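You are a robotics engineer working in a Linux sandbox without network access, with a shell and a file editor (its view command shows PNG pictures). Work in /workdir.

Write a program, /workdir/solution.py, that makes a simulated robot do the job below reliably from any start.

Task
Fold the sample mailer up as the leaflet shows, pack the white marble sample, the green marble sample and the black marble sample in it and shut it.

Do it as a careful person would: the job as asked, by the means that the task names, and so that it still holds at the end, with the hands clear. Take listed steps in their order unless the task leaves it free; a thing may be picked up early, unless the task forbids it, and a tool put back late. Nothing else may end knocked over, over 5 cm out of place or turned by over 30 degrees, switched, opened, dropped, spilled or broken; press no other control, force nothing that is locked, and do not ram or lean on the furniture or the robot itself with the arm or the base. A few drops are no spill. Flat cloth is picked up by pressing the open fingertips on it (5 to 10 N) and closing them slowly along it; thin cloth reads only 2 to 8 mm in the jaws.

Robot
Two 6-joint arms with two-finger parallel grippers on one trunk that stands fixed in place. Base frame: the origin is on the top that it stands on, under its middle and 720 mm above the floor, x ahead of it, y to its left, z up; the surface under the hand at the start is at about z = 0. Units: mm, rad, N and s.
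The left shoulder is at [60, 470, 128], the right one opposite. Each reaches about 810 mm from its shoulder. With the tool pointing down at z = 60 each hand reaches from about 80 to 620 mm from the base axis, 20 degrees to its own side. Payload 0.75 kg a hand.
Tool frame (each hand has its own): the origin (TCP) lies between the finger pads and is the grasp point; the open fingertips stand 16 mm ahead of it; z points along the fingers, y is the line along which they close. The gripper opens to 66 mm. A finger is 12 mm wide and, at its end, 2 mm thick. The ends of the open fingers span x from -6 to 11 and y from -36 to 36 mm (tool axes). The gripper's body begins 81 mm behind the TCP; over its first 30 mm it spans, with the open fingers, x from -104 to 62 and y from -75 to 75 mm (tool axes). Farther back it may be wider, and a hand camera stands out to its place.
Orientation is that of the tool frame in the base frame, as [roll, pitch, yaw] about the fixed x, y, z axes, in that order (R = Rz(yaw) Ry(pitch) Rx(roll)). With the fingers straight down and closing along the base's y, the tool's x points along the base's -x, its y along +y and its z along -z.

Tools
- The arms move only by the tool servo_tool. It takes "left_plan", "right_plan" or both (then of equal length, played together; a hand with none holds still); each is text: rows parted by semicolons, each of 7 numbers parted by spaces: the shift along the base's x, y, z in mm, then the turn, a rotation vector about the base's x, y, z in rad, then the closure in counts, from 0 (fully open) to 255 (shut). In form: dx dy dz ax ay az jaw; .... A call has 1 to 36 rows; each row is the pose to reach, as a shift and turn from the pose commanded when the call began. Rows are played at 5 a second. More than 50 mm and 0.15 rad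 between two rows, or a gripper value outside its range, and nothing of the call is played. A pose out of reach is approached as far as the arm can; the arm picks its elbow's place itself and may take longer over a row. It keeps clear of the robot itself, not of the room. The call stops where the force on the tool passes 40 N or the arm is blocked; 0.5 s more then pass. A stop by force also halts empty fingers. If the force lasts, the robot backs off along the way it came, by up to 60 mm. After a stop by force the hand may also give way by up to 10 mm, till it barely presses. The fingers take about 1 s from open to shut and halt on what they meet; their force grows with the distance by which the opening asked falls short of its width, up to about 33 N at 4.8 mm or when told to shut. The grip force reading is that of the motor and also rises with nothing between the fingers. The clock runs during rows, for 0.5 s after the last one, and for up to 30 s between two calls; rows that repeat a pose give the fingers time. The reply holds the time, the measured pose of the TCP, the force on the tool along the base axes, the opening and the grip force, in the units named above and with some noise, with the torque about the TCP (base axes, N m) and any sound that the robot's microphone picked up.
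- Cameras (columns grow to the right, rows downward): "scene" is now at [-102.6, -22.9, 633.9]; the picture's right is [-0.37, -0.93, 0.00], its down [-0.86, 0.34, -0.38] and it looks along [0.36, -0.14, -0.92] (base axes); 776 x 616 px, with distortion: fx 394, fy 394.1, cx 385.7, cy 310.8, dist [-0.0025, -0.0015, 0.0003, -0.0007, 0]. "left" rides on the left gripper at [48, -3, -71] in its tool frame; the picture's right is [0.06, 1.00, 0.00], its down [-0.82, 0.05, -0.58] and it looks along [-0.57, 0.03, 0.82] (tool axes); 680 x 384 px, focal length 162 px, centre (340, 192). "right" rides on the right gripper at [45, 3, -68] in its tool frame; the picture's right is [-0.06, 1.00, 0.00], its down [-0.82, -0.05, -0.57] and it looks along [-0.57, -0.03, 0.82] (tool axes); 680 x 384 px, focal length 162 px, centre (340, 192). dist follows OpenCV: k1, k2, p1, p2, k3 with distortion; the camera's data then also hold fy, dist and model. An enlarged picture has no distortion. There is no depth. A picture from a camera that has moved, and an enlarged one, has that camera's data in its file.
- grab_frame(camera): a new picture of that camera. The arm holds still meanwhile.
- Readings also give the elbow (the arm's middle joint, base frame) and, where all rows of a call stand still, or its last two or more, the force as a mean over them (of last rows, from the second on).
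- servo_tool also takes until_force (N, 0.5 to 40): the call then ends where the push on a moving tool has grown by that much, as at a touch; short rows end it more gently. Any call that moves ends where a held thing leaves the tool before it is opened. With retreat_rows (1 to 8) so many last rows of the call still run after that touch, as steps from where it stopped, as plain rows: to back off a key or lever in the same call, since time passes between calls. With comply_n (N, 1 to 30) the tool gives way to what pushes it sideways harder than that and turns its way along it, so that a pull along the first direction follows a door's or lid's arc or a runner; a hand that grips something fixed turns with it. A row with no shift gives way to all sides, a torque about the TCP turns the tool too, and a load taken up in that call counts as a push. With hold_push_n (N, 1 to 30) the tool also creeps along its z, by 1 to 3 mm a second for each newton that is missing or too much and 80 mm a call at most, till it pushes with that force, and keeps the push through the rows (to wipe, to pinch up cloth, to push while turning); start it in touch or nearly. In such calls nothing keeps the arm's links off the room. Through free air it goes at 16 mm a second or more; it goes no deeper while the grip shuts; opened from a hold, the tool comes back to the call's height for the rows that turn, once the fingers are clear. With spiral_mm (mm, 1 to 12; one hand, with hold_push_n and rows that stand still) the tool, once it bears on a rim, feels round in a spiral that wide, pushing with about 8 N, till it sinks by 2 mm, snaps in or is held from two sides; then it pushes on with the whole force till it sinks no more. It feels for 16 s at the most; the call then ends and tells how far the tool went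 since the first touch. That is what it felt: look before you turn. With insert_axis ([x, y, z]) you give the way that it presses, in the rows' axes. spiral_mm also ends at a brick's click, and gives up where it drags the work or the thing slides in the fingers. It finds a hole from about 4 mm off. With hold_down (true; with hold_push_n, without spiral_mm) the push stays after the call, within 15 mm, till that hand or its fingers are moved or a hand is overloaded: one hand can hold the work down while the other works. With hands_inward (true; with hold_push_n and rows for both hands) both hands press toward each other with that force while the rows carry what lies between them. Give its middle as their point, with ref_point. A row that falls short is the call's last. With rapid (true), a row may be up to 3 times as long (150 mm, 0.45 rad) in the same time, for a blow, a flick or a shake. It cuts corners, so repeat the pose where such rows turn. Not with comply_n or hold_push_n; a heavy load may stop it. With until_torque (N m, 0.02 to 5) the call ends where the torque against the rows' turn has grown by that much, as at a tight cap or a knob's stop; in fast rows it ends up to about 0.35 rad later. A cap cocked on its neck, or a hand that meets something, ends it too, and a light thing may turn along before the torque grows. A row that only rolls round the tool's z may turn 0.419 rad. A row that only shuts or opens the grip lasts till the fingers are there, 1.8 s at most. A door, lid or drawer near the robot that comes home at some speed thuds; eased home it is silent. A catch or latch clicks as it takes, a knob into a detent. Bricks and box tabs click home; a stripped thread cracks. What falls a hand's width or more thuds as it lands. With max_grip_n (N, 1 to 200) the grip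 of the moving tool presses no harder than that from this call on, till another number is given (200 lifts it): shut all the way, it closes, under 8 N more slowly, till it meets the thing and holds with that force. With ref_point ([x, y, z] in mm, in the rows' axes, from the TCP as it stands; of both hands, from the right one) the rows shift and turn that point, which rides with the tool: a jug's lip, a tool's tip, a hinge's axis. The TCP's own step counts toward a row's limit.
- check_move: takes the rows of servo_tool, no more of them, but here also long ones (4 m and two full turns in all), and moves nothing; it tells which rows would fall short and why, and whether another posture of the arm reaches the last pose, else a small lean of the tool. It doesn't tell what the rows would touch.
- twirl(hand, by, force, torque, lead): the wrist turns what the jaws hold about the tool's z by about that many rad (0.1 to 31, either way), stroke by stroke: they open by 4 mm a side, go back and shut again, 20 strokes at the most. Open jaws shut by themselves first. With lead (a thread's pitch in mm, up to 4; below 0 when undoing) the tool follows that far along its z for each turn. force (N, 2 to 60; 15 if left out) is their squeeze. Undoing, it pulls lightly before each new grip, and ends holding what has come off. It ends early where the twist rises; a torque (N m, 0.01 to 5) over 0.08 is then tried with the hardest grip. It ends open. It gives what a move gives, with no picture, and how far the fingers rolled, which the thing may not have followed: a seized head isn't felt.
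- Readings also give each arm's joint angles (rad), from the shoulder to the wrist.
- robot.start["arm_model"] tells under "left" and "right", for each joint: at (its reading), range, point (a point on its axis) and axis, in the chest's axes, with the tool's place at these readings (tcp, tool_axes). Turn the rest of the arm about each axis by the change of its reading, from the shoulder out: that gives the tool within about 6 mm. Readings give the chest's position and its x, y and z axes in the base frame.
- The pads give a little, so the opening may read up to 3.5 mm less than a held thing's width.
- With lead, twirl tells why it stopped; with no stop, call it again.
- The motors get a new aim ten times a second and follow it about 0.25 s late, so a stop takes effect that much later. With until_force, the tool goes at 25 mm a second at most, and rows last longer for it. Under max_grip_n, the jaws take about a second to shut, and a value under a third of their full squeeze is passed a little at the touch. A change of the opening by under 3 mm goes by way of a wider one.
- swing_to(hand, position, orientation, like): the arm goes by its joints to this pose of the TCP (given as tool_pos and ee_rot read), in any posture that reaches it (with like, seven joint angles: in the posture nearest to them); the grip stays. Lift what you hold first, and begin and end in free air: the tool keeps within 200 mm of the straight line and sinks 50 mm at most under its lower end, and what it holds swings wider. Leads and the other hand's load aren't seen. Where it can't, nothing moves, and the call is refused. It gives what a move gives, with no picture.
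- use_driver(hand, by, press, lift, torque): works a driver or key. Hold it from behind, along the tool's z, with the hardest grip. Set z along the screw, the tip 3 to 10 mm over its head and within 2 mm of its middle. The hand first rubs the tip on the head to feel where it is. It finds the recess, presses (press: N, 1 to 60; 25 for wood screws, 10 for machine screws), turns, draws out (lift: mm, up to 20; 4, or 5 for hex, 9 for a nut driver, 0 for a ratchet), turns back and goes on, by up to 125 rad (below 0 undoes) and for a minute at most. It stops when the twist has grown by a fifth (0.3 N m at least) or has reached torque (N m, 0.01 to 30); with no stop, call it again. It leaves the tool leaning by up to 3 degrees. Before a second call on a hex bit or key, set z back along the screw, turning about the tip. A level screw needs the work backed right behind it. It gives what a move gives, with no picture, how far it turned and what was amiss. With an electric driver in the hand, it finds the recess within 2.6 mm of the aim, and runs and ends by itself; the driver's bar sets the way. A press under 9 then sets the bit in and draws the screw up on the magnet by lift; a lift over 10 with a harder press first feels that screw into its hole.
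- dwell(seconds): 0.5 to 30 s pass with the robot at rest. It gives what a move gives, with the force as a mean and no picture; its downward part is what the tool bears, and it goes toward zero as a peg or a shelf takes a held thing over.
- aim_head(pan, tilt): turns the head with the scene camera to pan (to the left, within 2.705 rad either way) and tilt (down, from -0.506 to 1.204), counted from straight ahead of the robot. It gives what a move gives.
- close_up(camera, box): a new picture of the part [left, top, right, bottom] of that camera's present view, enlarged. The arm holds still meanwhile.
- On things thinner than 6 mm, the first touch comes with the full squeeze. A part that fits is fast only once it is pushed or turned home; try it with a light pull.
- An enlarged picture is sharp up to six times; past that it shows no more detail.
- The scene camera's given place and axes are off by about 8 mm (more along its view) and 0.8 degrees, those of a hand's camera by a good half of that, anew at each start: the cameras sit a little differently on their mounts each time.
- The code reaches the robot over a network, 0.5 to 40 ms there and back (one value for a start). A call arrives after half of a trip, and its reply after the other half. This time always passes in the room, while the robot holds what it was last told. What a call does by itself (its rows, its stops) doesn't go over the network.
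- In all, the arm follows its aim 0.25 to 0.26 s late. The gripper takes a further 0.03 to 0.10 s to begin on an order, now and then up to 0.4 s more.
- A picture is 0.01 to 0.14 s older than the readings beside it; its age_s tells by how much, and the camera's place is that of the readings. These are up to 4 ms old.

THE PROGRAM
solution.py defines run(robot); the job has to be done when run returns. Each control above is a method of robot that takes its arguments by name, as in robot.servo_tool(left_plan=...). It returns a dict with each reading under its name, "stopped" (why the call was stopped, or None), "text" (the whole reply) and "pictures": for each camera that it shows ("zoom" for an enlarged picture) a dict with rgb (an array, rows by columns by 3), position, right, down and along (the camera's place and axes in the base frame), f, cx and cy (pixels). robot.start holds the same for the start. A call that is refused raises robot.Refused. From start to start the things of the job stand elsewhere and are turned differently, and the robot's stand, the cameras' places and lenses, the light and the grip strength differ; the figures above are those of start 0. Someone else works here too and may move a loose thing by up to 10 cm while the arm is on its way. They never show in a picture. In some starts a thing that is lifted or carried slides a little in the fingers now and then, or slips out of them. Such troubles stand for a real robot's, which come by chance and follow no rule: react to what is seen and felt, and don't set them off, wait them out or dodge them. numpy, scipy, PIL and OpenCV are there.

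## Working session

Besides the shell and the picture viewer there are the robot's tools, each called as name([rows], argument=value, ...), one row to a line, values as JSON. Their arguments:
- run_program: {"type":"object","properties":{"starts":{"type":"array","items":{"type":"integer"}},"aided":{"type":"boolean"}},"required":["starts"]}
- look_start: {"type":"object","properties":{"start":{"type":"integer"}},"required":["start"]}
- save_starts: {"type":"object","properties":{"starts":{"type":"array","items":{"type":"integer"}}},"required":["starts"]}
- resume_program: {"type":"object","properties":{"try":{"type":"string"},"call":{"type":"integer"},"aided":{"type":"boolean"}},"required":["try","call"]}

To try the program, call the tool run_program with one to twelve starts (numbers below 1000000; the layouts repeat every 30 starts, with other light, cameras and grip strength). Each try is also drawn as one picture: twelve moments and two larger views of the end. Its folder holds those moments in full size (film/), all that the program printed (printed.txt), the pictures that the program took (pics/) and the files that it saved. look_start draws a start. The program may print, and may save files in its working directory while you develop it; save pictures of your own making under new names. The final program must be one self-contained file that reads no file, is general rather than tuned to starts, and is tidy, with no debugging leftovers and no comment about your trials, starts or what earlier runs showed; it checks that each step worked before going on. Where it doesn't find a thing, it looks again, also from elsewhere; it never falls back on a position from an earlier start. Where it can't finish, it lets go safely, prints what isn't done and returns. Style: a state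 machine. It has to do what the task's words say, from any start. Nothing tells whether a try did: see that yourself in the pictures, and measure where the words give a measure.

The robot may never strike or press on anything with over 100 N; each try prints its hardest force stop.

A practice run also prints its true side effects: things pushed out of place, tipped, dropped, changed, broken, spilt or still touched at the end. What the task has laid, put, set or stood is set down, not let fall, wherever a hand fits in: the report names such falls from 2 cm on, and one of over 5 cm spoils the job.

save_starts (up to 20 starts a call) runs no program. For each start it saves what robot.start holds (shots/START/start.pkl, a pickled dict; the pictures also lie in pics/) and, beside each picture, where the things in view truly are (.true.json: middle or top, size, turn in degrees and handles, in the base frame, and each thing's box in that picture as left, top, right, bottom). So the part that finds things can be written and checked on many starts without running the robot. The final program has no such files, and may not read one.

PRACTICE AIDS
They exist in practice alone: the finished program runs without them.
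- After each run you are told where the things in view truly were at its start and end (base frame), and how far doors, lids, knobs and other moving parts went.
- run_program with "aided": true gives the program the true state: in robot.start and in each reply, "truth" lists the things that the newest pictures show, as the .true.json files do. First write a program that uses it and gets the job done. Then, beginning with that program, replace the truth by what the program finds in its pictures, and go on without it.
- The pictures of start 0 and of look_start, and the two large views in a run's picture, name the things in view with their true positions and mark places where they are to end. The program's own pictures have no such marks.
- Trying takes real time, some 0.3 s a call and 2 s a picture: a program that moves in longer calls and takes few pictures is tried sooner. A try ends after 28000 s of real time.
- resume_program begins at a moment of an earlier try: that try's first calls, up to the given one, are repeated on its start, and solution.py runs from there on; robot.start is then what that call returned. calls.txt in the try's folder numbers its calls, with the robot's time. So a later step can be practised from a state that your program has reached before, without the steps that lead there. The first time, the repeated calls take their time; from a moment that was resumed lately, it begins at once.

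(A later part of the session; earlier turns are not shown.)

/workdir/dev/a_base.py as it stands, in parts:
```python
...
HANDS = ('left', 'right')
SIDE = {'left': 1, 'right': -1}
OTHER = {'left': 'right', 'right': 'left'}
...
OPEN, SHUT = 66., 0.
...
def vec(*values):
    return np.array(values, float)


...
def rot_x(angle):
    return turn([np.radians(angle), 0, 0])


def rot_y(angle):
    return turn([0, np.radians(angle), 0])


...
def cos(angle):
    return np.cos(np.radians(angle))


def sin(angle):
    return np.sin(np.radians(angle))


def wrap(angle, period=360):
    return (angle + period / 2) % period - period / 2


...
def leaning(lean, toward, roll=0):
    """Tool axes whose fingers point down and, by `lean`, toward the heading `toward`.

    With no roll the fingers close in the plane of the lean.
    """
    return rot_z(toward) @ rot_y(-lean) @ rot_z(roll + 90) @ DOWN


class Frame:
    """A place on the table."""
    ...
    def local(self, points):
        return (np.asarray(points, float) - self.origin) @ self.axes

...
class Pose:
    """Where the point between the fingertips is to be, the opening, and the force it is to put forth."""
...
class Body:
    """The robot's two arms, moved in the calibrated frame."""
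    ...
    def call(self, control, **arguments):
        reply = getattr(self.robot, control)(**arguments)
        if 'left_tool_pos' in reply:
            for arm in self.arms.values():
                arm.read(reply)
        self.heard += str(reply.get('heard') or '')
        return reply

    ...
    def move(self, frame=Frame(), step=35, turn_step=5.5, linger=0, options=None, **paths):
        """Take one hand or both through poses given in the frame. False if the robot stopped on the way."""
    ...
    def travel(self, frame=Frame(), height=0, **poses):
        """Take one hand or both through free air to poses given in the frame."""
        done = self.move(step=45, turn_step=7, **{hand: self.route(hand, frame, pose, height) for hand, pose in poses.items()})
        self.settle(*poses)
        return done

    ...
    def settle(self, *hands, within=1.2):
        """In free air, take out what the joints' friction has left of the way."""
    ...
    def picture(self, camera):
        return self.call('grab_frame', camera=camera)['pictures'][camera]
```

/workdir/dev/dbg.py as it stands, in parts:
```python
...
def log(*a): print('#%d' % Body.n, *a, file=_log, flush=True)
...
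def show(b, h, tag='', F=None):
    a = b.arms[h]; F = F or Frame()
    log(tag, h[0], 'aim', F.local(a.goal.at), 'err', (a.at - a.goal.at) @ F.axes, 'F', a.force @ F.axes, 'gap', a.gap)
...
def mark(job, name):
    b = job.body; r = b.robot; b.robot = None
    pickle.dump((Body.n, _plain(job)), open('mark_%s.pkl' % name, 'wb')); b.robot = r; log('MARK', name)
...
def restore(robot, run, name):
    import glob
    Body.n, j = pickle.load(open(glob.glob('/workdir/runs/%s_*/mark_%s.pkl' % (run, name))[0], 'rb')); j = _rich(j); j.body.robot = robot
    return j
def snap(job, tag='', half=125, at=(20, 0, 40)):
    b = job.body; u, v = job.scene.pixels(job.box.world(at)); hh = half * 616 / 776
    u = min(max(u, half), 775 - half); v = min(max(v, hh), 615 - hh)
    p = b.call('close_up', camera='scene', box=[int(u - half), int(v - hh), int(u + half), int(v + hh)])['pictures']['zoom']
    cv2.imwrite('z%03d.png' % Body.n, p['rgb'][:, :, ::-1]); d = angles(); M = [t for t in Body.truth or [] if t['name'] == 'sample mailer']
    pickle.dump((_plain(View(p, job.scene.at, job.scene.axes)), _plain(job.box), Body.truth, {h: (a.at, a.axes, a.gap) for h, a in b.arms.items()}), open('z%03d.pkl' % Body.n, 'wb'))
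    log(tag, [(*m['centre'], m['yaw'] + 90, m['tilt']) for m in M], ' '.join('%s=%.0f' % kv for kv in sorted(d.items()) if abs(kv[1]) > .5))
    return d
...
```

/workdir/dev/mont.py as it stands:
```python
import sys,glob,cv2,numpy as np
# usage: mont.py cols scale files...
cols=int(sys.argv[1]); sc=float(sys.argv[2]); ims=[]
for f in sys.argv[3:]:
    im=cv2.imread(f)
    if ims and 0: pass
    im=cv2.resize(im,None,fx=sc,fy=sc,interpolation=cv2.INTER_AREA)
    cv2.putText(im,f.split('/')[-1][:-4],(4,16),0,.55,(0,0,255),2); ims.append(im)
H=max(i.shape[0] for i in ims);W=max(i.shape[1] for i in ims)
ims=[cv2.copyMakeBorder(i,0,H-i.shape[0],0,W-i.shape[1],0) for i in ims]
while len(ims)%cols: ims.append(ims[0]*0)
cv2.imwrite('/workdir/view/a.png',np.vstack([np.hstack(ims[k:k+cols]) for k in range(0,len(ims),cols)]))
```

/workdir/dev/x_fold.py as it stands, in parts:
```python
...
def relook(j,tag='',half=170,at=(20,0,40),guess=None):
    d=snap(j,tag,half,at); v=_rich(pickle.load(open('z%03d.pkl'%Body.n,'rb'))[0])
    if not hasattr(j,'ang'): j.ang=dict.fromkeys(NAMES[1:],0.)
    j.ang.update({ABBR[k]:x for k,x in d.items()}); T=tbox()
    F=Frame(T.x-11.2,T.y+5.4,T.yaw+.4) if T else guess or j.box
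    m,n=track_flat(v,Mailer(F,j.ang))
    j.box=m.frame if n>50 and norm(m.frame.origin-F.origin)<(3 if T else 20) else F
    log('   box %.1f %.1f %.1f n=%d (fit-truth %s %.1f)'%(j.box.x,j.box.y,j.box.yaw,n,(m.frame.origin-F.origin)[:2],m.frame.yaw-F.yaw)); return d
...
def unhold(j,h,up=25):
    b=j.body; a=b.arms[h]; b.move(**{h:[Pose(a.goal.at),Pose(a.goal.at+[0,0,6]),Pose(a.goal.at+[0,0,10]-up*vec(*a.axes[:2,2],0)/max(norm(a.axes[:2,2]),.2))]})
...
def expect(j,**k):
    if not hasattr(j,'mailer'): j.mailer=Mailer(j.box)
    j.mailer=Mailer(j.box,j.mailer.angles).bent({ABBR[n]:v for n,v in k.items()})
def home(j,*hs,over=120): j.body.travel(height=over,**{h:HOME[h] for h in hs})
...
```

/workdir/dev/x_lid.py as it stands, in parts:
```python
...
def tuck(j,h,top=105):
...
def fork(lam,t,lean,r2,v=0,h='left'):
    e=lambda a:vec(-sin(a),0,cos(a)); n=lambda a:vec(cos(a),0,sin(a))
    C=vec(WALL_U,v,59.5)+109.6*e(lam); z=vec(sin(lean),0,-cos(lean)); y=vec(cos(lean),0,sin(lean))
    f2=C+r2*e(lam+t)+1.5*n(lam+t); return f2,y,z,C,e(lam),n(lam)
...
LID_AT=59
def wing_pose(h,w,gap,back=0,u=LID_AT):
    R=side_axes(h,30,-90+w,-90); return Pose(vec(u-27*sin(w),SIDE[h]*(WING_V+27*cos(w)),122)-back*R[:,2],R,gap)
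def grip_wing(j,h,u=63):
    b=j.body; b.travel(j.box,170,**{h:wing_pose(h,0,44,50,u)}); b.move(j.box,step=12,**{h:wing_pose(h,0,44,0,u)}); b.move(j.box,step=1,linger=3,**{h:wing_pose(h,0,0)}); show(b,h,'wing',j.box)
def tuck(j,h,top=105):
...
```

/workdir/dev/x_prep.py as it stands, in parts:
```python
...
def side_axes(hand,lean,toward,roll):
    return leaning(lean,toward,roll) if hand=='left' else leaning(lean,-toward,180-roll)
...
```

View /workdir/start0/pics/000_scene.png

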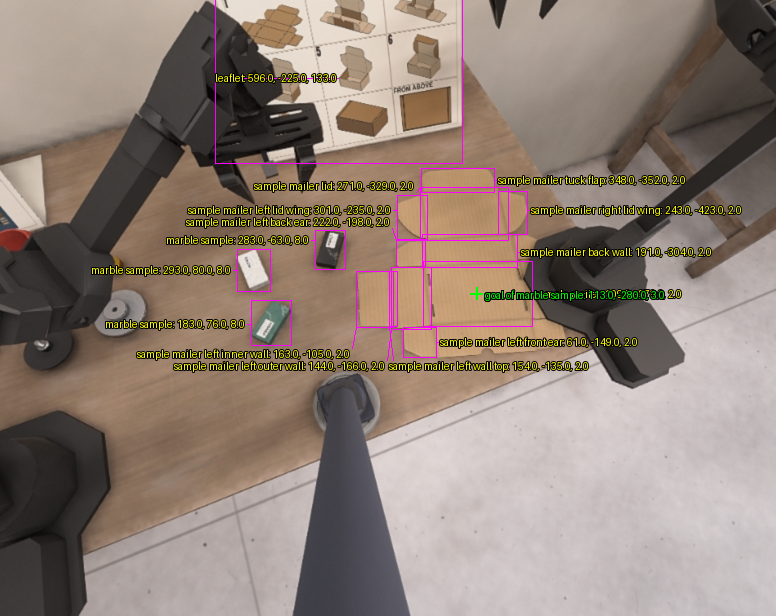

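```bash
cd /workdir; ls runs/044_start29 | head -80; ls view; grep -n "" runs/044_start29/log.txt | tail -45 | cut -c1-220
```

```text
calls.txt
film
film.png
loads.pkl
log.txt
mark_half.pkl
mark_packed.pkl
mark_wings.pkl
pics
printed.txt
solution.py
texts.txt
z589.pkl
z589.png
z608.pkl
z608.png
z621.pkl
z621.png
z625.pkl
z625.png
z636.pkl
z636.png
z638.pkl
z638.png
z642.pkl
z642.png
z648.pkl
z648.png
z650.pkl
z650.png
z653.pkl
z653.png
z657.pkl
z657.png
z661.pkl
z661.png
z663.pkl
z663.png
z665.pkl
z665.png
z667.pkl
z667.png
z669.pkl
z669.png
z675.pkl
z675.png
z677.pkl
z677.png
z680.pkl
z680.png
z682.pkl
z682.png
z684.pkl
z684.png
z687.pkl
z687.png
z690.pkl
z690.png
z696.pkl
z696.png
a.png
m0.png
m1.png
m2.png
rect.png
15:#612 !! left hand out of reach, approached as far as the arm can: row 1 (row 1: the arm would meet the robot's body; short by 12.0 mm and 0.0 rad)
16:#612 got l aim [ 1. -0.  6.] err [-0.5  2.1 10.6] F [ 1.5 -0.5  2.7] gap 0.0
17:#617 set l aim [ 6. -0.  8.] err [ 1.8 -1.4 -0.3] F [0.4 0.1 1. ] gap 0.0
18:#621 packed [(249.0, -4.0, 2.0, 0.0, 0)] bw=85 fw=89 liw=98 lwt=81 rbe=90 rfe=90 riw=99 row=90 rwt=80 tf=2
19:#621 [([256.0, 46.0, 11.0], -2.0), ([254.0, -59.0, 11.0], -179.0), ([31.0, 275.0, 8.0], 89.0)]
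20:#625 packed [(249.0, -4.0, 2.0, 0.0, 0)] lfe=90 low=90 lwt=81
21:#625    box 237.8 1.4 0.4 n=8 (fit-truth [ 0.  -5.8] 0.6)
22:#625 MARK packed
23:#630 wing r aim [  59. -104.  122.] err [ 1.7 -0.4  0.9] F [4.  2.  0.5] gap 1.6
24:#634 tuck l aim [ 59.  55. 195.] err [ 0.8 -0.8 -0.1] F [-0.5  1.7  0.3] gap 1.9
25:#635 30 l aim [ 46.   55.  191.5] err [1.  0.3 0.4] F [ 3.1 -2.6 -0.4] gap 2.0
26:#636 30 [(247.0, -4.0, 2.0, 0.0, 0)] bw=86 l=5 lwt=81 rbe=90 rfe=90 riw=99 row=90 rwt=80 tf=28
27:#637 105 l aim [ 33.9  55.  162.3] err [1.5 0.4 2.3] F [ 1.  -0.   5.1] gap 2.0
28:#638 105 [(247.0, -4.0, 2.0, 0.0, 0)] l=5 lbe=90 liw=98 lwt=81 rbe=90 riw=99 row=90 rwt=80 tf=103
29:#642 free [(246.0, -4.0, 2.0, 0.0, 0)] bw=86 l=4 lwt=81 rbe=90 rfe=90 riw=99 row=90 rwt=80 tf=52
30:#646 wing l aim [ 59. 104. 122.] err [ 1.1  0.3 -1.5] F [-2.4  4.1  0.3] gap 1.9
31:#648 55 [(248.0, -3.0, 2.0, -1.0, 0)] l=4 lbe=90 liw=98 llw=55 low=90 lwt=81 rbe=90 riw=100 rlw=54 rwt=80 tf=52
32:#649 top l aim [ 32.8  70.5 122. ] err [ 0.4  2.2 -2.4] F [-1.1  3.9 -0.1] gap 1.9
33:#650 top [(248.0, -3.0, 2.0, -1.0, 0)] l=4 lbe=90 liw=98 llw=104 low=90 lwt=81 rbe=90 riw=100 rlw=54 rwt=80 tf=52
34:#652 top r aim [ 32.8 -70.5 122. ] err [1.6 0.1 1.8] F [ 0.4 -2.6  0.3] gap 1.6
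35:#653 top [(248.0, -2.0, 2.0, -1.0, 0)] l=4 lbe=90 liw=98 llw=57 low=90 lwt=81 rbe=90 riw=100 rlw=102 rwt=80 tf=46
36:#657 free [(248.0, -2.0, 2.0, -1.0, 0)] l=1 lbe=90 liw=98 llw=52 low=90 lwt=81 riw=100 rlw=51 row=90 rwt=80 tf=46
37:#657 MARK wings
38:#661 forked [(245.0, -9.0, 2.0, -15.0, 0)] bw=86 l=3 lbe=90 liw=98 llw=70 low=90 lwt=81 rbe=90 rlw=132 rwt=80 tf=51
39:#662 (22, 67) l aim [ 17.5  63.  116.2] err [4.6 2.2 0.3] F [ 3.5 -2.2  0.5] gap 39.5
40:#663  [(223.0, -18.0, 2.0, -2.0, 0)] l=10 lbe=90 liw=98 llw=80 low=90 lwt=81 rbe=90 riw=100 rlw=134 rwt=80 tf=52
41:#664 (38, 66) l aim [  3.9  63.  102.6] err [5.4 1.9 1. ] F [ 2.4 -1.1  0.6] gap 39.5
42:#665  [(223.0, -18.0, 2.0, -2.0, 0)] l=19 lbe=90 liw=98 llw=82 low=90 lwt=81 rbe=90 riw=100 rlw=138 rwt=80 tf=52
43:#666 (52, 66) l aim [-4.9 63.  88.7] err [4.5 1.1 0.6] F [0.8 0.6 1.7] gap 39.5
44:#667  [(223.0, -19.0, 2.0, -2.0, 0)] l=36 lbe=90 liw=98 llw=86 low=90 lwt=81 rbe=90 riw=100 rlw=134 row=90 rwt=80
45:#667 MARK half
46:#669 one off [(222.0, -16.0, 2.0, 0.0, 0)] bw=91 l=37 llw=86 lwt=81 rbe=90 rfe=90 riw=100 rlw=130 row=90 rwt=80 tf=52
47:#674 (52, 85, 28, 4) l aim [-29.2  40.  111.8] err [-2.9 -1.8  1.9] F [-1.4  1.7  4.3] gap 42.8
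48:#675  [(245.0, -15.0, 2.0, -4.0, 0)] fw=88 l=52 llw=88 lwt=81 rbe=90 rfe=90 riw=100 rlw=125 row=90 rwt=80 tf=83
49:#676 (53, 115, 26) l aim [-21.2  40.  103.9] err [-4.3 -3.1  4.5] F [-1.3 -1.6  4.2] gap 34.5
50:#677  [(255.0, -15.0, 2.0, -7.0, 0)] l=57 lfe=90 llw=88 lwt=81 rbe=90 rfe=90 riw=100 rlw=124 row=90 rwt=80 tf=83
51:#679 (64, 115, 22) l aim [-28.9  40.   90.6] err [ 2.2 -0.1  1.7] F [-0.4  0.6  3.2] gap 31.9
52:#680  [(263.0, -16.0, 2.0, -11.0, 0)] fw=88 l=69 lbe=90 lfe=90 liw=98 llw=88 low=90 lwt=81 rlw=88 rwt=80 tf=63
53:#681 (75, 112, 20) l aim [-33.8  40.   74.6] err [ 3.2 -0.3  1.4] F [0.8 0.4 2.8] gap 31.9
54:#682  [(263.0, -16.0, 2.0, -11.0, 0)] fw=88 l=78 lbe=90 lfe=90 liw=98 llw=89 low=90 lwt=81 rlw=89 rwt=80 tf=60
55:#684  [(263.0, -16.0, 2.0, -11.0, 0)] fw=88 l=77 lbe=90 lfe=90 liw=98 llw=89 low=90 lwt=81 rlw=89 rwt=80 tf=52
56:#685 down l aim [-61.  40.  60.] err [7.8 0.6 6.6] F [ 0.   5.1 19.4] gap 65.7
57:#687 down [(262.0, -16.0, 2.0, -11.0, 0)] fw=88 l=88 lbe=90 lfe=90 liw=98 llw=89 low=90 lwt=81 rlw=89 rwt=80 tf=4
58:#690 free [(262.0, -16.0, 2.0, -11.0, 0)] l=62 lfe=90 llw=88 lwt=81 rbe=90 rfe=90 riw=100 rlw=88 row=90 rwt=80 tf=23
59:#696 end [(262.0, -16.0, 2.0, -11.0, 0)] lfe=90 llw=88 low=90 lwt=81
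```

```bash
cd /workdir; python3 dev/mont.py 3 0.66 runs/044_start29/z{657,661,665,667,680,690}.png; ls start0/pics; grep -l leaflet shots/*/pics/*.true.json | head -3; ls runs/00* | head -40
```

```text
000_left.json
000_left.png
000_right.json
000_right.png
000_scene.json
000_scene.png
shots/0/pics/000_left.true.json
shots/0/pics/000_right.true.json
shots/0/pics/000_scene.true.json
runs/003_start29:
calls.txt
film
film.png
pics
printed.txt
solution.py

runs/004_start3:
blank.png
calls.txt
film
film.png
leaf.png
pics
printed.txt
solution.py
truth.json

runs/005_start26:
calls.txt
film
film.png
g0.png
g1.png
g2.png
g3.png
g4.png
g5.png
pics
printed.txt
solution.py

runs/006_start26:
calls.txt
film
film.png
pics
printed.txt
solution.py
```

View /workdir/view/a.png

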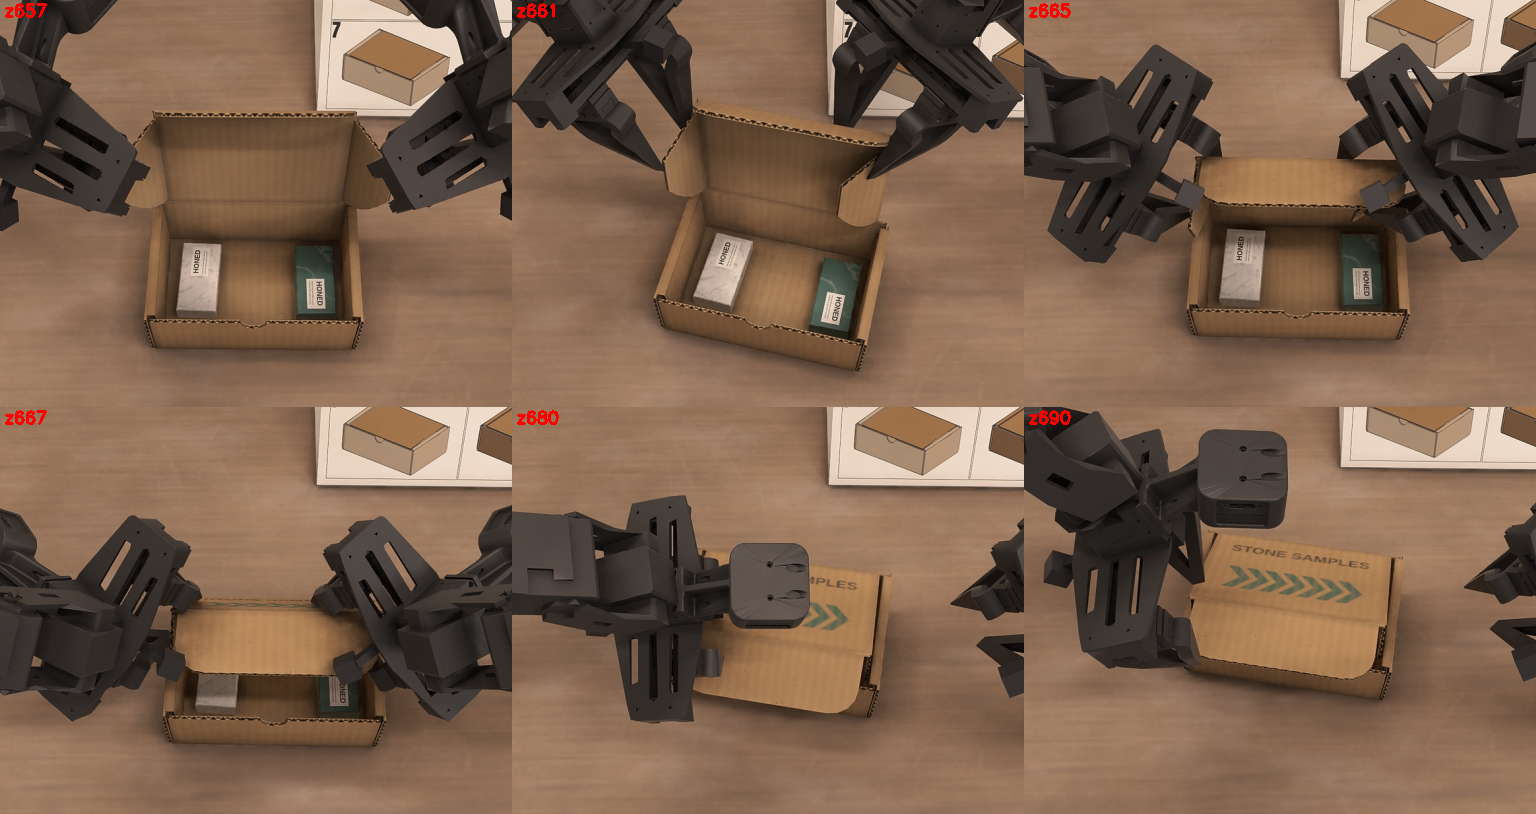

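```bash
cd /workdir; cat >> dev/x_lid.py <<'EOF'
def squash_pose(h,v,gap,u=49): return Pose((u,SIDE[h]*v,118),side_axes(h,60,-90,90),gap)
def squash(j,h):
    b=j.body; key=h[0]+'lw'
    b.travel(j.box,135,**{h:squash_pose(h,135,40,50)})
    for v,w in ((80,86),(48,135)):
        b.move(j.box,step=8,**{h:squash_pose(h,v,40,50)}); expect(j,**{key:w}); show(b,h,v,j.box); snap(j,'',130,(30,0,100))
    b.move(j.box,step=1,linger=5,options=dict(max_grip_n=15),**{h:squash_pose(h,48,0,55)}); expect(j,**{key:160}); show(b,h,'pinch',j.box); snap(j,'',130,(30,0,100))
def unsquash(j,*hs):
    b=j.body; b.move(j.box,step=1,linger=2,options=dict(max_grip_n=200),**{h:squash_pose(h,48,44,48) for h in hs}); b.move(j.box,step=10,**{h:squash_pose(h,135,44,48) for h in hs}); expect(j,**{h[0]+'lw':88 for h in hs})
def backstop(j,o):
    b=j.body; s=SIDE[o]; R=rot_x(-20*s)@leaning(38,180,90*s)
    b.move(j.box,step=45,turn_step=7,**{o:[Pose((110,s*190,120))]})
    b.travel(j.box,60,**{o:Pose((95,s*150,45),R,OPEN)}); b.move(j.box,**{o:[Pose((85,0,32)),Pose((67,0,28))]}); b.settle(o)
def shut3(j,h,l0=0,t0=48):
    b=j.body; s=SIDE[h]; o=OTHER[h]; V=s*10; R=side_axes(h,20,-90,-90)
    def P(lam,t,r2=26,more=0):
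        lean=np.interp(lam,(32,75),(0,25)); f2,y,z,C,e,n=fork(lam,t,lean,r2,V)
        gap=(C+1.5*n-f2)@n/(y@n)+more
        return Pose(f2+gap/2*y+[2,0,0],rot_y(-lean)@R,gap)
    first=P(l0,t0-8,34,16); b.travel(j.box,215,**{h:Pose(first.at+[0,0,12],first.axes,first.gap)})
    for k,way in enumerate(([(l0,t0-8,34,16),(l0+2,65,32,8),(l0+4,85,30,4)],[(l0+6,100,29,2),(l0+8,115,28)],[(16,115,28),(24,115,28)],[(32,115,28),(40,115,27)],[(48,115,26),(56,115,24)],[(64,115,22),(70,115,21),(75,112,20)])):
        b.move(j.box,step=6,**{h:[P(*p) for p in way]}); expect(j,l=way[-1][0],tf=way[-1][1]); show(b,h,way[-1],j.box); snap(j,'',130,(0,0,90))
    g=b.arms[h].goal; tip=j.box.local(g.at)+g.gap/2*vec(cos(25),0,sin(25))
    b.move(j.box,step=5,**{h:Pose(tip-[33,0,0],R,OPEN)}); snap(j,'',130,(0,0,60))
    b.move(j.box,step=5,**{h:[Pose((-28-33,V,68),push=(0,0,-3)),Pose((-28-33,V,63),push=(0,0,-6))]}); expect(j,l=90,tf=90); show(b,h,'down',j.box); snap(j,'down',130,(0,0,60)); mark(j,'down'); b.call('dwell',seconds=5)
    b.move(j.box,step=4,**{h:Pose((-28-33,V,85))}); b.move(j.box,**{h:Pose((-28-33,s*60,150))}); snap(j,'free',130,(0,0,60)); unhold(j,o); home(j,*HANDS,over=150); snap(j,'end',100,(0,0,40)); b.call('dwell',seconds=20); snap(j,'end',100,(0,0,40))
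EOF
cat > dev/e22.py <<'EOF'
def run(robot):
    j=restore(robot,'044','wings'); b=j.body; j.box=Frame(236.8,3.4,-.6)
    h='right'; b.move(j.box,step=12,right=wing_pose(h,52,24,0,61)); b.move(j.box,linger=3,right=wing_pose(h,52,0,0,60))
    squash(j,'left')
    b.move(j.box,linger=3,right=wing_pose(h,52,24)); b.move(j.box,right=wing_pose(h,52,24,60))
    squash(j,'right'); b.call('dwell',seconds=6); unsquash(j,*HANDS); relook(j,'squashed',130,(30,0,100)); mark(j,'squashed')
    backstop(j,'right'); shut3(j,'left')
EOF
dev/mk.sh a_base.py b_vision.py c_model.py dbg.py x_prep.py x_fold.py x_lid.py e22.py; dev/D
```

```text
   r [  95. -150.   45.] q456 [ 0.6  1.6 -2.9] j6 lim 0.18
   r [67.  0. 28.] q456 [ 0.7  1.6 -2.6] body:lid -0 body:tuck -1 body:right wing 1 
```

```bash
cd /workdir; sed -i 's/R=rot_x(-20\*s)@leaning(38,180,90\*s)/R=rot_x(-20*s)@leaning(42,180,-90*s)/' dev/x_lid.py; dev/mk.sh a_base.py b_vision.py c_model.py dbg.py x_prep.py x_fold.py x_lid.py e22.py; python3 dev/dry.py -v | cut -c1-170
```

```text
   r [ 40. -94. 122.] q456 [-0.3  0.7  0.7] fing:right wing 8
   r [ 39. -94. 122.] q456 [-0.3  0.7  0.7] fing:right wing -1
   l [ 50. 135. 118.] q456 [1.5 0.8 1. ] 
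   l [ 50.  80. 118.] q456 [1.5 0.7 1.1] fing:left wing -1
   l [ 50.  48. 118.] q456 [1.6 0.6 1.1] fing:left wing -1
   l [ 55.  48. 118.] q456 [1.6 0.7 1.1] fing:lid -1 fing:left wing -1
   r [ 38. -94. 122.] q456 [-0.3  0.7  0.7] fing:right wing 7
   r [  14. -112.  174.] q456 [-0.3  0.9  0.7] fing:right wing 7
   r [  50. -135.  118.] q456 [1.6 0.8 1. ] 
   r [ 50. -80. 118.] q456 [1.6 0.7 1. ] fing:right wing -1
   r [ 50. -48. 118.] q456 [1.6 0.7 1.1] fing:right wing -1
   r [ 55. -48. 118.] q456 [1.6 0.7 1.1] fing:lid -0 fing:right wing -1
   l [ 48.  48. 118.] q456 [1.6 0.6 1.1] fing:lid -1 fing:left wing -1
   r [ 48. -48. 118.] q456 [1.6 0.7 1.1] fing:lid -1 fing:right wing -1
   l [ 48. 135. 118.] q456 [1.5 0.8 1. ] 
   r [  48. -135.  118.] q456 [1.6 0.8 1. ] 
   r [ 110. -190.  120.] q456 [1.4 1.  1. ] 
   r [  95. -150.   45.] q456 [0.7 1.7 0.3] 
   r [67.  0. 28.] q456 [0.8 1.7 0.6] j2 lim 0.20 fing:back 4
   l [ 55.  31. 215.] q456 [ 0.4  1.3 -0.3] 
   l [ 57.  10. 208.] q456 [ 0.2  1.3 -0.6] 
   l [ 39.  10. 171.] q456 [ 0.2  1.2 -0.6] fing:tuck -1 fing:lid 1
   l [ 33.  10. 154.] q456 [ 0.2  1.1 -0.6] fing:lid -1 fing:tuck -1
   l [ 10.  10. 139.] q456 [ 0.2  1.  -0.5] fing:lid -1 fing:tuck -1
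   l [ -8.  10. 121.] q456 [ 0.1  0.9 -0.5] fing:lid -1 fing:tuck -1
   l [-22.  10. 101.] q456 [-0.2  0.8 -0.3] fing:lid -1 fing:tuck -1
   l [-32.  10.  75.] q456 [-0.5  0.7  0.1] fing:lid -1 fing:tuck -1 fing:front 10
   l [-50.  10.  81.] q456 [ 0.2  0.8 -0.4] fing:front 6 fing:lid -1 fing:tuck 5
   l [-61.  10.  63.] q456 [ 0.2  0.8 -0.4] fing:lid -1
   l [-61.  10.  85.] q456 [ 0.1  0.8 -0.4] fing:lid 4
   l [-61.  60. 150.] q456 [ 0.1  1.  -0.4] 
   r [90. -9. 38.] q456 [0.8 1.8 0.6] fing:back 4 fing:lid 10
   l [-11. 397. 200.] q456 [-0.   1.5  0.4] 
   r [  48. -423.  230.] q456 [0.1 1.7 0.2] j2 lim 0.14 j3 lim 0.16 j5 lim 0.10
```

resume_program(try="044", call=657, aided=true)

```text
refused: try: one of 034_start29, 035_start29, 036_start29, 037_start29, 038_start29, 039_start29, 040_start29, 041_start29, 042_start29, 043_start29, 044_start29, 045_start29
```

```bash
cd /workdir; dev/L 70 190
```

```text
/workdir/runs/045_start29
#669 off @202,-35,-10.0 l=15 llw=60 low=90 lwt=81 rbe=90 rfe=90 riw=100 rlw=78 row=90 rwt=80 tf=51
#669 box 190.8 -29.6 -9.6 n=1 (fit-truth [-0. -0.1] 0.1)
#679 press r aim [ -5. -89. 30.2] err [-2.8 -4.3 -7.5] F [-0.2 -1.7 5.6] gap 39.1
#684 (18.7, 85, 28, 4) l aim [ 11.3 10. 158.1] err [1.1 0.7 6.3] F [ 1.6 -2.3 1.4] gap 34.8
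#685 @202,-35,-10.0 bw=91 fw=88 l=17 llw=52 rbe=90 rfe=90 riw=100 rlw=78 row=90 rwt=80 tf=83
#686 !! stopped in row 4 (left hand): the held thing left the tool; the commanded pose is now the measured one
#687 !! stopped in row 1 (left hand): the held thing left the tool; the commanded pose is now the measured one
#688 (22.7, 115, 26) l aim [ 9.6 10. 142.4] err [-1.1 -2.2 3.6] F [-1.1 0.3 5.4] gap 26.7
#689 @203,-35,-10.0 bw=91 fw=88 l=21 llw=51 rbe=90 rfe=90 riw=100 rlw=78 row=90 rwt=80 tf=117
#690 (56, 115, 24) l aim [-23.9 10. 101.2] err [15.3 -3.2 29.3] F [ 4.7 -1. 10.5] gap 24.1
#691 @190,-33,-11.0 bw=91 l=28 llw=49 lwt=96 rbe=90 rfe=90 riw=93 rlw=82 row=90 rwt=87 tf=137
#692 (75, 112, 20) l aim [-33.8 10. 74.6] err [ 9.8 -4.3 13. ] F [ 2.6 -0.3 7.5] gap 32.5
#693 @156,-29,-8.0 bw=91 l=26 llw=49 lwt=95 rbe=90 rfe=90 riw=93 rlw=81 row=90 rwt=87 tf=142
#695 @141,-26,-9.0 bw=91 l=14 llw=49 lwt=95 rbe=90 rfe=90 riw=93 rlw=78 row=90 rwt=87 tf=78
#696 down l aim [-61. 10. 63.] err [13.4 -5.5 25.6] F [ 0.1 7.1 34.2] gap 66.0
#697 down @141,-26,-9.0 bw=91 l=16 llw=50 lwt=95 rbe=90 rfe=90 riw=93 rlw=78 row=90 rwt=87 tf=77
#697 MARK down
#701 free @131,-22,-8.0 bw=91 l=12 llw=52 lwt=94 rbe=90 rfe=90 riw=93 rlw=78 row=90 rwt=87 tf=75
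#707 end @131,-21,-8.0 llw=52 lwt=94 rlw=78
#709 end @131,-21,-8.0 llw=52 lwt=94 rlw=78
```

resume_program(try="044_start29", call=657, aided=true)

```text
start 29: the program ran to its end; ended at 1252 s after 64 calls; force stops 1, the hardest at 50 N; side effects: none; picture: runs/046_start29/film.png
truly, at the start (base frame, mm): sample mailer middle [56.0, -273.0, 2.0], turned -98.0 degrees; marble sample middle [264.0, -22.0, 8.0], turned -92.0 degrees; sample mailer inside top [60.0, -274.0, 3.0], turned -98.0 degrees; marble sample middle [400.0, -10.0, 8.0], turned -176.0 degrees; marble sample middle [221.0, 112.0, 8.0], turned -149.0 degrees; tumbler barrel middle [415.0, 425.0, 50.0], turned -90.0 degrees; thumb nut middle [395.0, 315.0, 8.0], turned 90.0 degrees; barrel lid middle [295.0, 315.0, 13.0], turned -90.0 degrees; tumbler frame middle [365.0, 663.0, 48.0], turned -90.0 degrees; leaflet middle [628.0, 640.0, 133.0], turned -90.0 degrees; sample mailer tuck flap middle [303.0, -308.0, 2.0], turned to -0.0 degrees (shut 90.0, open 0.0); leaflet middle [510.0, -277.0, 133.0], turned -85.0 degrees; sample mailer right lid wing middle [211.0, -394.0, 2.0], turned to 0.0 degrees (shut 90.0, open 0.0); sample mailer lid middle [223.0, -297.0, 2.0], turned to -0.0 degrees (shut 90.0, open 0.0); sample mailer right back ear middle [124.0, -394.0, 2.0], turned to 0.0 degrees (shut 90.0, open 0.0); sample mailer back wall middle [140.0, -285.0, 2.0], turned to -0.0 degrees (shut 90.0, open 0.0)
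truly, at the end (base frame, mm): sample mailer middle [313.0, 51.0, 2.0], turned -156.0 degrees; marble sample middle [93.0, 268.0, 8.0], turned -91.0 degrees; sample mailer inside top [315.0, 47.0, 3.0], turned -156.0 degrees; marble sample middle [177.0, 231.0, 8.0], turned 59.0 degrees; marble sample middle [33.0, 275.0, 8.0], turned 90.0 degrees; barrel lid middle [295.0, 315.0, 13.0], turned -90.0 degrees; tumbler barrel middle [415.0, 425.0, 50.0], turned -90.0 degrees; thumb nut middle [395.0, 315.0, 8.0], turned 90.0 degrees; bearing block middle [240.0, 585.0, 14.0], turned -93.0 degrees; bearing block middle [240.0, 645.0, 14.0], turned -80.0 degrees; leaflet middle [540.0, -282.0, 133.0], turned -92.0 degrees; sample mailer front wall middle [290.0, 103.0, 30.0], turned to 88.5 degrees (shut 90.0, open 0.0); sample mailer left front ear middle [378.0, 115.0, 30.0], turned to 89.5 degrees (shut 90.0, open 0.0); bearing block middle [240.0, 705.0, 14.0], turned -98.0 degrees; tumbler frame middle [365.0, 663.0, 48.0], turned -90.0 degrees; sample mailer left wall top middle [391.0, 86.0, 59.0], turned to 92.0 degrees (shut 90.0, open 0.0)
truly, parts that move: sample mailer tuck flap turns from 90 (shut) to 0 (open) degrees: -0 at the start, -0 to 112.2 on the way, 63.2 at the end; sample mailer right lid wing turns from 90 (shut) to 0 (open) degrees: 0 at the start, -7 to 14.9 on the way, 1.3 at the end; sample mailer lid turns from 90 (shut) to 0 (open) degrees: -0 at the start, -2.1 to 14.4 on the way, 0.1 at the end; sample mailer right back ear turns from 90 (shut) to 0 (open) degrees: 0 at the start, 0 to 89.5 on the way, 89.5 at the end; sample mailer back wall turns from 90 (shut) to 0 (open) degrees: -0 at the start, -0 to 85.9 on the way, 85.9 at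 the end; sample mailer left lid wing turns from 90 (shut) to 0 (open) degrees: 0.2 at the start, 0.1 to 0.2 on the way, 0.1 at the end; sample mailer left wall top turns from 90 (shut) to 0 (open) degrees: 80.8 at the start, 80.8 to 92.2 on the way, 92 at the end; sample mailer left outer wall turns from 90 (shut) to 0 (open) degrees: 89.6 at the start, 89.5 to 90.3 on the way, 89.5 at the end
```

```bash
cd /workdir; dev/L 70 190
```

```text
/workdir/runs/046_start29
#662 80 l aim [ 50. 80. 118.] err [-1. 0.3 0.3] F [-0.8 2.4 0.4] gap 40.5
#663 [(323, 12, 3, -52, 1)] fw=88 l=4 lfe=90 liw=87 lwt=92 rbe=90 riw=100 rlw=1 row=90 rwt=80 tf=2
#664 48 l aim [ 50. 48. 118.] err [ 0.3 0. -0.4] F [-0.8 1.8 -0.8] gap 40.5
#665 [(323, 12, 3, -52, 1)] fw=88 l=4 liw=87 low=90 lwt=92 rbe=90 riw=100 rlw=1 row=90 rwt=80 tf=2
#666 pinch l aim [ 55. 48. 118.] err [-0.9 -0.8 0.2] F [-2.5 1.4 -0.6] gap 0.1
#667 [(323, 12, 3, -52, 1)] fw=88 l=4 liw=87 low=90 lwt=92 rbe=90 riw=100 rlw=1 row=90 rwt=80 tf=2
#673 80 r aim [ 50. -80. 118.] err [ 0.7 -0.8 2.3] F [-1.4 -2. 0.2] gap 40.3
#674 @317,24,-59.0 fw=88 l=2 lfe=90 liw=87 low=90 lwt=92 rbe=90 rfe=90 rlw=1 rwt=80 tf=2
#675 48 r aim [ 50. -48. 118.] err [ 0.6 -0. 1.7] F [-1.6 -2.2 1. ] gap 40.3
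#676 @317,46,-66.0 bw=86 fw=88 l=2 lwt=92 rbe=90 rfe=90 riw=100 rlw=1 row=90 rwt=80 tf=2
#677 pinch r aim [ 55. -48. 118.] err [ 0.2 -0.7 1.5] F [-1.4 -1.1 -0.2] gap 0.0
#678 @317,46,-66.0 bw=86 fw=88 l=1 lwt=92 rbe=90 rfe=90 riw=100 rlw=1 row=90 rwt=80 tf=2
#682 squashed @316,47,-66.0 fw=88 l=2 lfe=90 liw=87 low=90 lwt=92 rfe=90 riw=100 rlw=1 rwt=80 tf=2
#682 box 304.8 52.4 -65.6 n=7 (fit-truth [-0. -0.] -0.7)
#682 MARK squashed
#695 (4, 85, 30, 4) l aim [ 38.7 10. 170.9] err [ 0.2 -1.7 -16.5] F [7.2 1.3 0.9] gap 36.4
#696 [(314, 51, 5, -66, 4)] bw=86 l=-2 lbe=90 liw=87 rbe=90 riw=100 rlw=1 row=90 rwt=80
#697 (8, 115, 28) l aim [ 32.9 10. 154. ] err [-0.5 0.6 -3.8] F [6.7 1.1 1.7] gap 33.6
#698 [(314, 51, 3, -66, 2)] bw=86 l=-2 lbe=90 liw=87 rbe=90 riw=100 rlw=1 row=90 rwt=80
#699 (24, 115, 28) l aim [ 9.6 10. 139.5] err [-0.3 0.7 3.1] F [5. 1.3 4.6] gap 30.1
#700 @314,51,-66.0 bw=86 l=2 lbe=90 liw=87 lwt=92 rbe=90 riw=100 row=90 rwt=80
#701 (40, 115, 27) l aim [ -8.4 10. 120.9] err [ 3.4 1. 14.9] F [ 2.4 0.3 10.5] gap 31.9
#702 @314,51,-66.0 bw=86 l=9 lbe=90 liw=87 lwt=92 rbe=90 riw=100 row=90 rwt=80 tf=7
#703 (56, 115, 24) l aim [-21.9 10. 101.2] err [1.7 1.6 6.3] F [1.6 0.2 4.7] gap 32.7
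#704 [(314, 51, 3, -66, 1)] bw=86 fw=88 l=7 lbe=90 lfe=90 liw=87 lwt=92 rbe=90 riw=100 tf=60
#705 (75, 112, 20) l aim [-31.8 10. 74.6] err [1.7 1.3 0.4] F [3. 0.5 2.9] gap 31.2
#706 @314,51,-66.0 bw=86 fw=88 l=14 lbe=90 liw=87 low=90 lwt=92 rbe=90 riw=100 rwt=80 tf=82
#708 [(314, 50, 4, -66, 2)] bw=86 fw=88 l=5 lbe=90 lfe=90 liw=87 low=90 lwt=92 rbe=90 riw=100 tf=112
#709 down l aim [-61. 10. 63.] err [ -5.6 -0. -13.1] F [ 0.9 -0.4 1.1] gap 65.8
#710 down @313,51,-66.0 bw=86 fw=88 lbe=90 liw=87 low=90 lwt=92 rbe=90 rfe=90 riw=100 rwt=80
#710 MARK down
#714 free @313,51,-66.0 bw=86 lbe=90 liw=87 low=90 lwt=92 rbe=90 riw=100 rlw=1 row=90 rwt=80
#719 end @313,51,-66.0 fw=88 lfe=90 lwt=92
#721 end @313,51,-66.0 fw=88 lfe=90 lwt=92
```

```bash
cd /workdir; head -8 runs/046_start29/log.txt | cut -c1-250; head -c 1500 runs/046_start29/printed.txt; echo; wc -l runs/04[456]_start29/calls.txt; sed -n '570,575p;655,660p' runs/044_start29/calls.txt | cut -c1-200; echo; sed -n '570,575p;655,660p' runs/046_start29/calls.txt | cut -c1-200
```

```text
#662 80 l aim [ 50.  80. 118.] err [-1.   0.3  0.3] F [-0.8  2.4  0.4] gap 40.5
#663  [(323.0, 12.0, 3.0, -52.0, 1)] fw=88 l=4 lfe=90 liw=87 lwt=92 rbe=90 riw=100 rlw=1 row=90 rwt=80 tf=2
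#664 48 l aim [ 50.  48. 118.] err [ 0.3  0.  -0.4] F [-0.8  1.8 -0.8] gap 40.5
#665  [(323.0, 12.0, 3.0, -52.0, 1)] fw=88 l=4 liw=87 low=90 lwt=92 rbe=90 riw=100 rlw=1 row=90 rwt=80 tf=2
#666 pinch l aim [ 55.  48. 118.] err [-0.9 -0.8  0.2] F [-2.5  1.4 -0.6] gap 0.1
#667  [(323.0, 12.0, 3.0, -52.0, 1)] fw=88 l=4 liw=87 low=90 lwt=92 rbe=90 riw=100 rlw=1 row=90 rwt=80 tf=2
#673 80 r aim [ 50. -80. 118.] err [ 0.7 -0.8  2.3] F [-1.4 -2.   0.2] gap 40.3
#674  [(317.0, 24.0, 2.0, -59.0, 0)] fw=88 l=2 lfe=90 liw=87 low=90 lwt=92 rbe=90 rfe=90 rlw=1 rwt=80 tf=2

  696 runs/044_start29/calls.txt
  709 runs/045_start29/calls.txt
  721 runs/046_start29/calls.txt
 2126 total
570 982.8 s servo_tool
571 982.9 s close_up
572 982.9 s grab_frame
573 987.7 s servo_tool
574 988.5 s servo_tool
575 989.2 s servo_tool
655 1138.8 s servo_tool
656 1139.7 s servo_tool
657 1139.8 s close_up
658 1144.4 s servo_tool
659 1145.2 s servo_tool
660 1147.7 s servo_tool

570 982.8 s servo_tool
571 982.9 s close_up
572 982.9 s grab_frame
573 987.7 s servo_tool
574 988.5 s servo_tool
575 989.2 s servo_tool
655 1132.8 s servo_tool
656 1133.8 s servo_tool
657 1133.9 s close_up
658 1135.7 s servo_tool
659 1137.0 s servo_tool
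660 1142.8 s servo_tool
```

View /workdir/runs/046_start29/film.png

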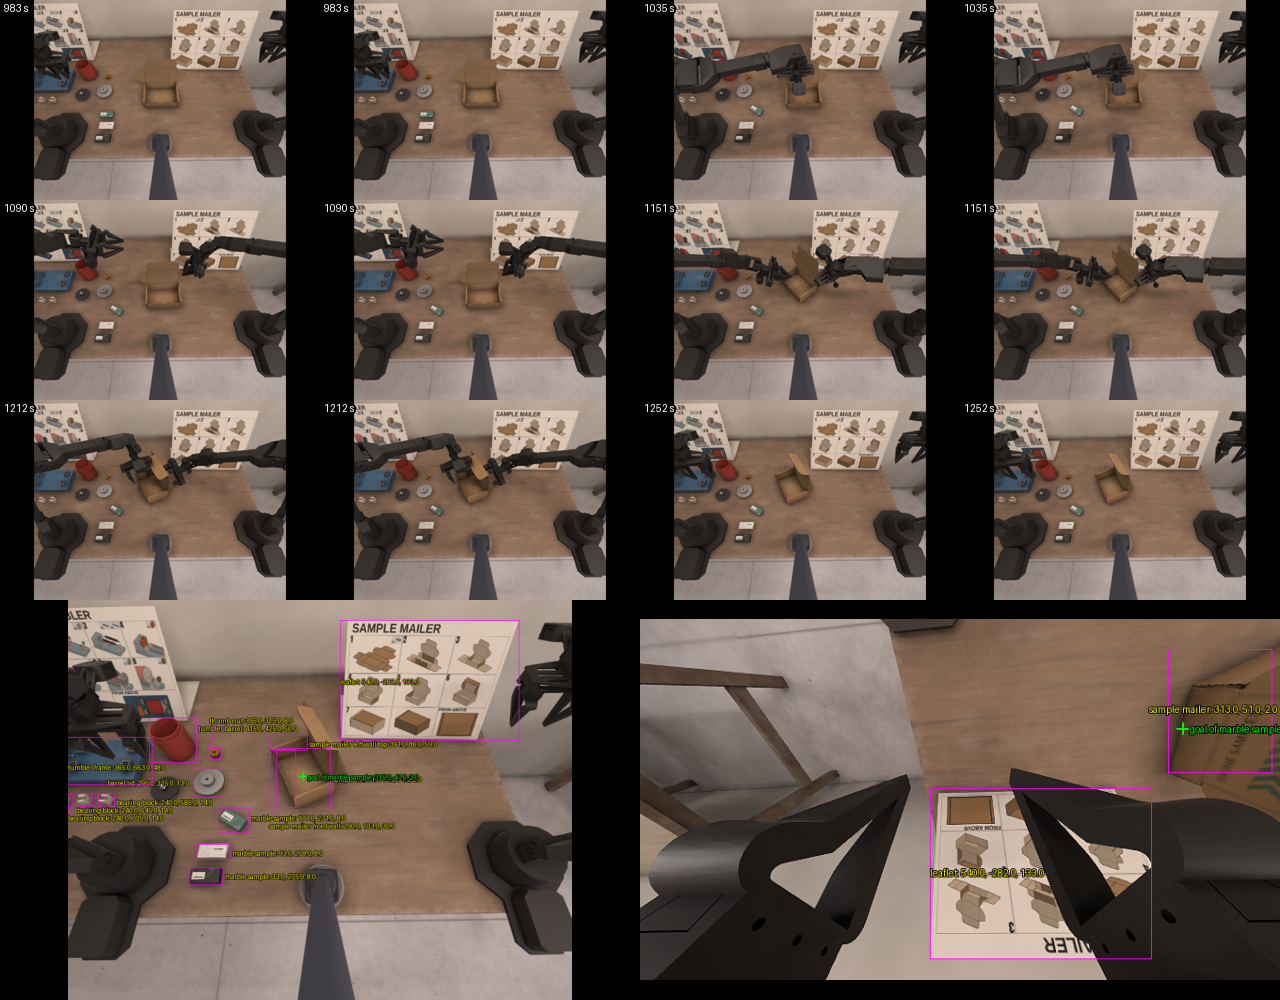

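```bash
cd /workdir; cat >> dev/x_lid.py <<'EOF'
def pack(j):
    b=j.body; h='left'; R=leaning(7,0,90)
    for k,v in enumerate((-27,27,0)):
        if k: home(j,h)
        b.picture('scene'); S=sorted([t for t in Body.truth if t['name']=='marble sample' and t['centre'][1]>150],key=lambda t:-t['centre'][0]) if Body.truth else [dict(centre=c,yaw=90) for c in ((150,275),(90,270),(30,270))][k:]
        t=S[0]; F=Frame(t['centre'][0]-12,t['centre'][1]+5,wrap(t['yaw']+90,180)-90)
        b.travel(F,90,left=Pose((-8,0,40),R,62)); b.move(F,step=8,left=Pose((-4,0,6))); show(b,h,'at',F); b.move(left=Pose(gap=0),linger=4); show(b,h,'got',F)
        b.travel(j.box,100,left=Pose((-6,v,85),R)); b.move(j.box,step=14,left=Pose((-1,v,16))); b.settle(h); b.move(j.box,step=3,linger=1,left=Pose((-1,v,8))); show(b,h,'set',j.box)
        b.move(left=Pose(gap=41),linger=3); b.move(j.box,step=14,left=Pose((-1,v,28)))
        if k==1:
            b.move(j.box,linger=3,left=Pose((1,0,28),gap=0)); b.move(j.box,step=8,left=[Pose((2,0,9))]+[Pose(gap=g) for g in (15,25,35,45,52,58)],linger=2); b.move(j.box,left=Pose(gap=50),linger=1)
        b.move(j.box,left=Pose((-8,v*(k!=1),90))); snap(j,'packed',100,(0,0,30)); log([(t['centre'],t['yaw']) for t in Body.truth or [] if t['name']=='marble sample'])
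EOF
cat > dev/e22.py <<'EOF'
def run(robot):
    j=restore(robot,'043','tray'); b=j.body; expect(j,fw=88,bw=90,lfe=90,rfe=90,lbe=90,rbe=90,row=90,low=90,lwt=80,rwt=80,liw=100,riw=100)
    pack(j); home(j,'left'); relook(j,'packed',200); mark(j,'packed')
    grip_wing(j,'right'); tuck(j,'left'); grip_wing(j,'left',LID_AT)
    arc=lambda h,a,c:[wing_pose(h,w,0) for w in np.linspace(a,c,5)[1:]]
    b.move(j.box,**{h:arc(h,0,55) for h in HANDS}); expect(j,llw=55,rlw=55)
    for h in HANDS:
        b.move(j.box,**{h:arc(h,55,104)+arc(h,104,55)})
    mark(j,'wings')
    for h in HANDS:
        b.move(j.box,linger=3,**{h:wing_pose(h,55,24)}); b.move(j.box,**{h:wing_pose(h,55,24,60)}); squash(j,h)
    b.call('dwell',seconds=6); unsquash(j,*HANDS); relook(j,'squashed',130,(30,0,100)); mark(j,'squashed')
    backstop(j,'right'); shut3(j,'left')
EOF
dev/mk.sh a_base.py b_vision.py c_model.py dbg.py x_prep.py x_fold.py x_lid.py e22.py; dev/D
```

```text
   l [ -6. -27.  85.] q456 [-0.1  1.4 -1.9] body:tuck 10
   l [ -1. -27.  16.] q456 [-0.1  1.2 -1.8] body:lid 5 body:tuck 10
   l [ -1. -27.   8.] q456 [-0.1  1.2 -1.8] body:lid 5
   l [ -1. -27.   8.] q456 [-0.1  1.2 -1.8] body:lid 5  
   l [ -1. -27.  28.] q456 [-0.1  1.2 -1.8] body:lid 5  
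   l [ -8. -27.  90.] q456 [-0.1  1.4 -1.8] body:lid 9
   l [ -5. 356. 192.] q456 [-0.   1.5  0.3] body:tuck 8
   l [-158.  283.   40.] q456 [0.  0.8 3. ] j6 lim 0.09
   l [-158.  279.    6.] q456 [0.  0.6 3. ] j6 lim 0.09
   l [-158.  279.    6.] q456 [0.  0.6 3. ] j6 lim 0.10
   l [-67. 129. 100.] q456 [-0.1  1.1  0.1] j6 lim 0.08
   l [-6. 27. 85.] q456 [-0.1  1.3 -1.9] body:tuck 10
   l [-1. 27. 16.] q456 [-0.1  1.1 -1.9] body:lid 5 body:tuck 10
   l [-1. 27.  8.] q456 [-0.1  1.1 -1.8] body:lid 5
   l [-1. 27.  8.] q456 [-0.1  1.1 -1.8] body:lid 5   
   l [-1. 27. 28.] q456 [-0.1  1.1 -1.9] body:lid 5  
   l [ 1. -0. 28.] q456 [-0.1  1.2 -1.9] body:lid 3
   l [2. 0. 9.] q456 [-0.1  1.1 -1.8] body:lid 2
   l [2. 0. 9.] q456 [-0.1  1.1 -1.8] body:lid 2
   l [-8. -0. 90.] q456 [-0.1  1.3 -1.9] body:lid 5 body:tuck 10
   l [ -5. 359. 192.] q456 [-0.   1.5  0.3] body:tuck 8
   l [-218.  283.   40.] q456 [-0.   0.8 -2.9] j6 lim 0.12
   l [-218.  279.    6.] q456 [-0.   0.6 -2.9] j6 lim 0.13
   l [-218.  279.    6.] q456 [-0.   0.6 -2.9] j6 lim 0.13
   l [-6. -0. 85.] q456 [-0.1  1.3 -1.9] j6 lim 0.11 body:tuck 10
   l [-1. -0. 16.] q456 [-0.1  1.1 -1.8] body:lid 5 body:tuck 10
   l [-1.  0.  8.] q456 [-0.1  1.1 -1.8] body:lid 5
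   l [-1.  0.  8.] q456 [-0.1  1.1 -1.8] body:lid 5
   l [-1. -0. 28.] q456 [-0.1  1.2 -1.8] body:lid 5
   l [-8. -0. 90.] q456 [-0.1  1.3 -1.9] body:lid 9
   l [ -5. 359. 192.] q456 [-0.   1.5  0.3] body:tuck 8
   l [ 37.  92. 122.] q456 [-0.4  0.7  0.8] hand 22  
   r [ 37. -92. 122.] q456 [-0.3  0.8  0.7] hand 22  
   r [67.  0. 28.] q456 [0.8 1.7 0.6] j2 lim 0.18 
   r [90. -9. 38.] q456 [0.8 1.8 0.6] j2 lim 0.20  
   r [  39. -422.  230.] q456 [0.1 1.7 0.2] j2 lim 0.16 j5 lim 0.10 MISS 4
```

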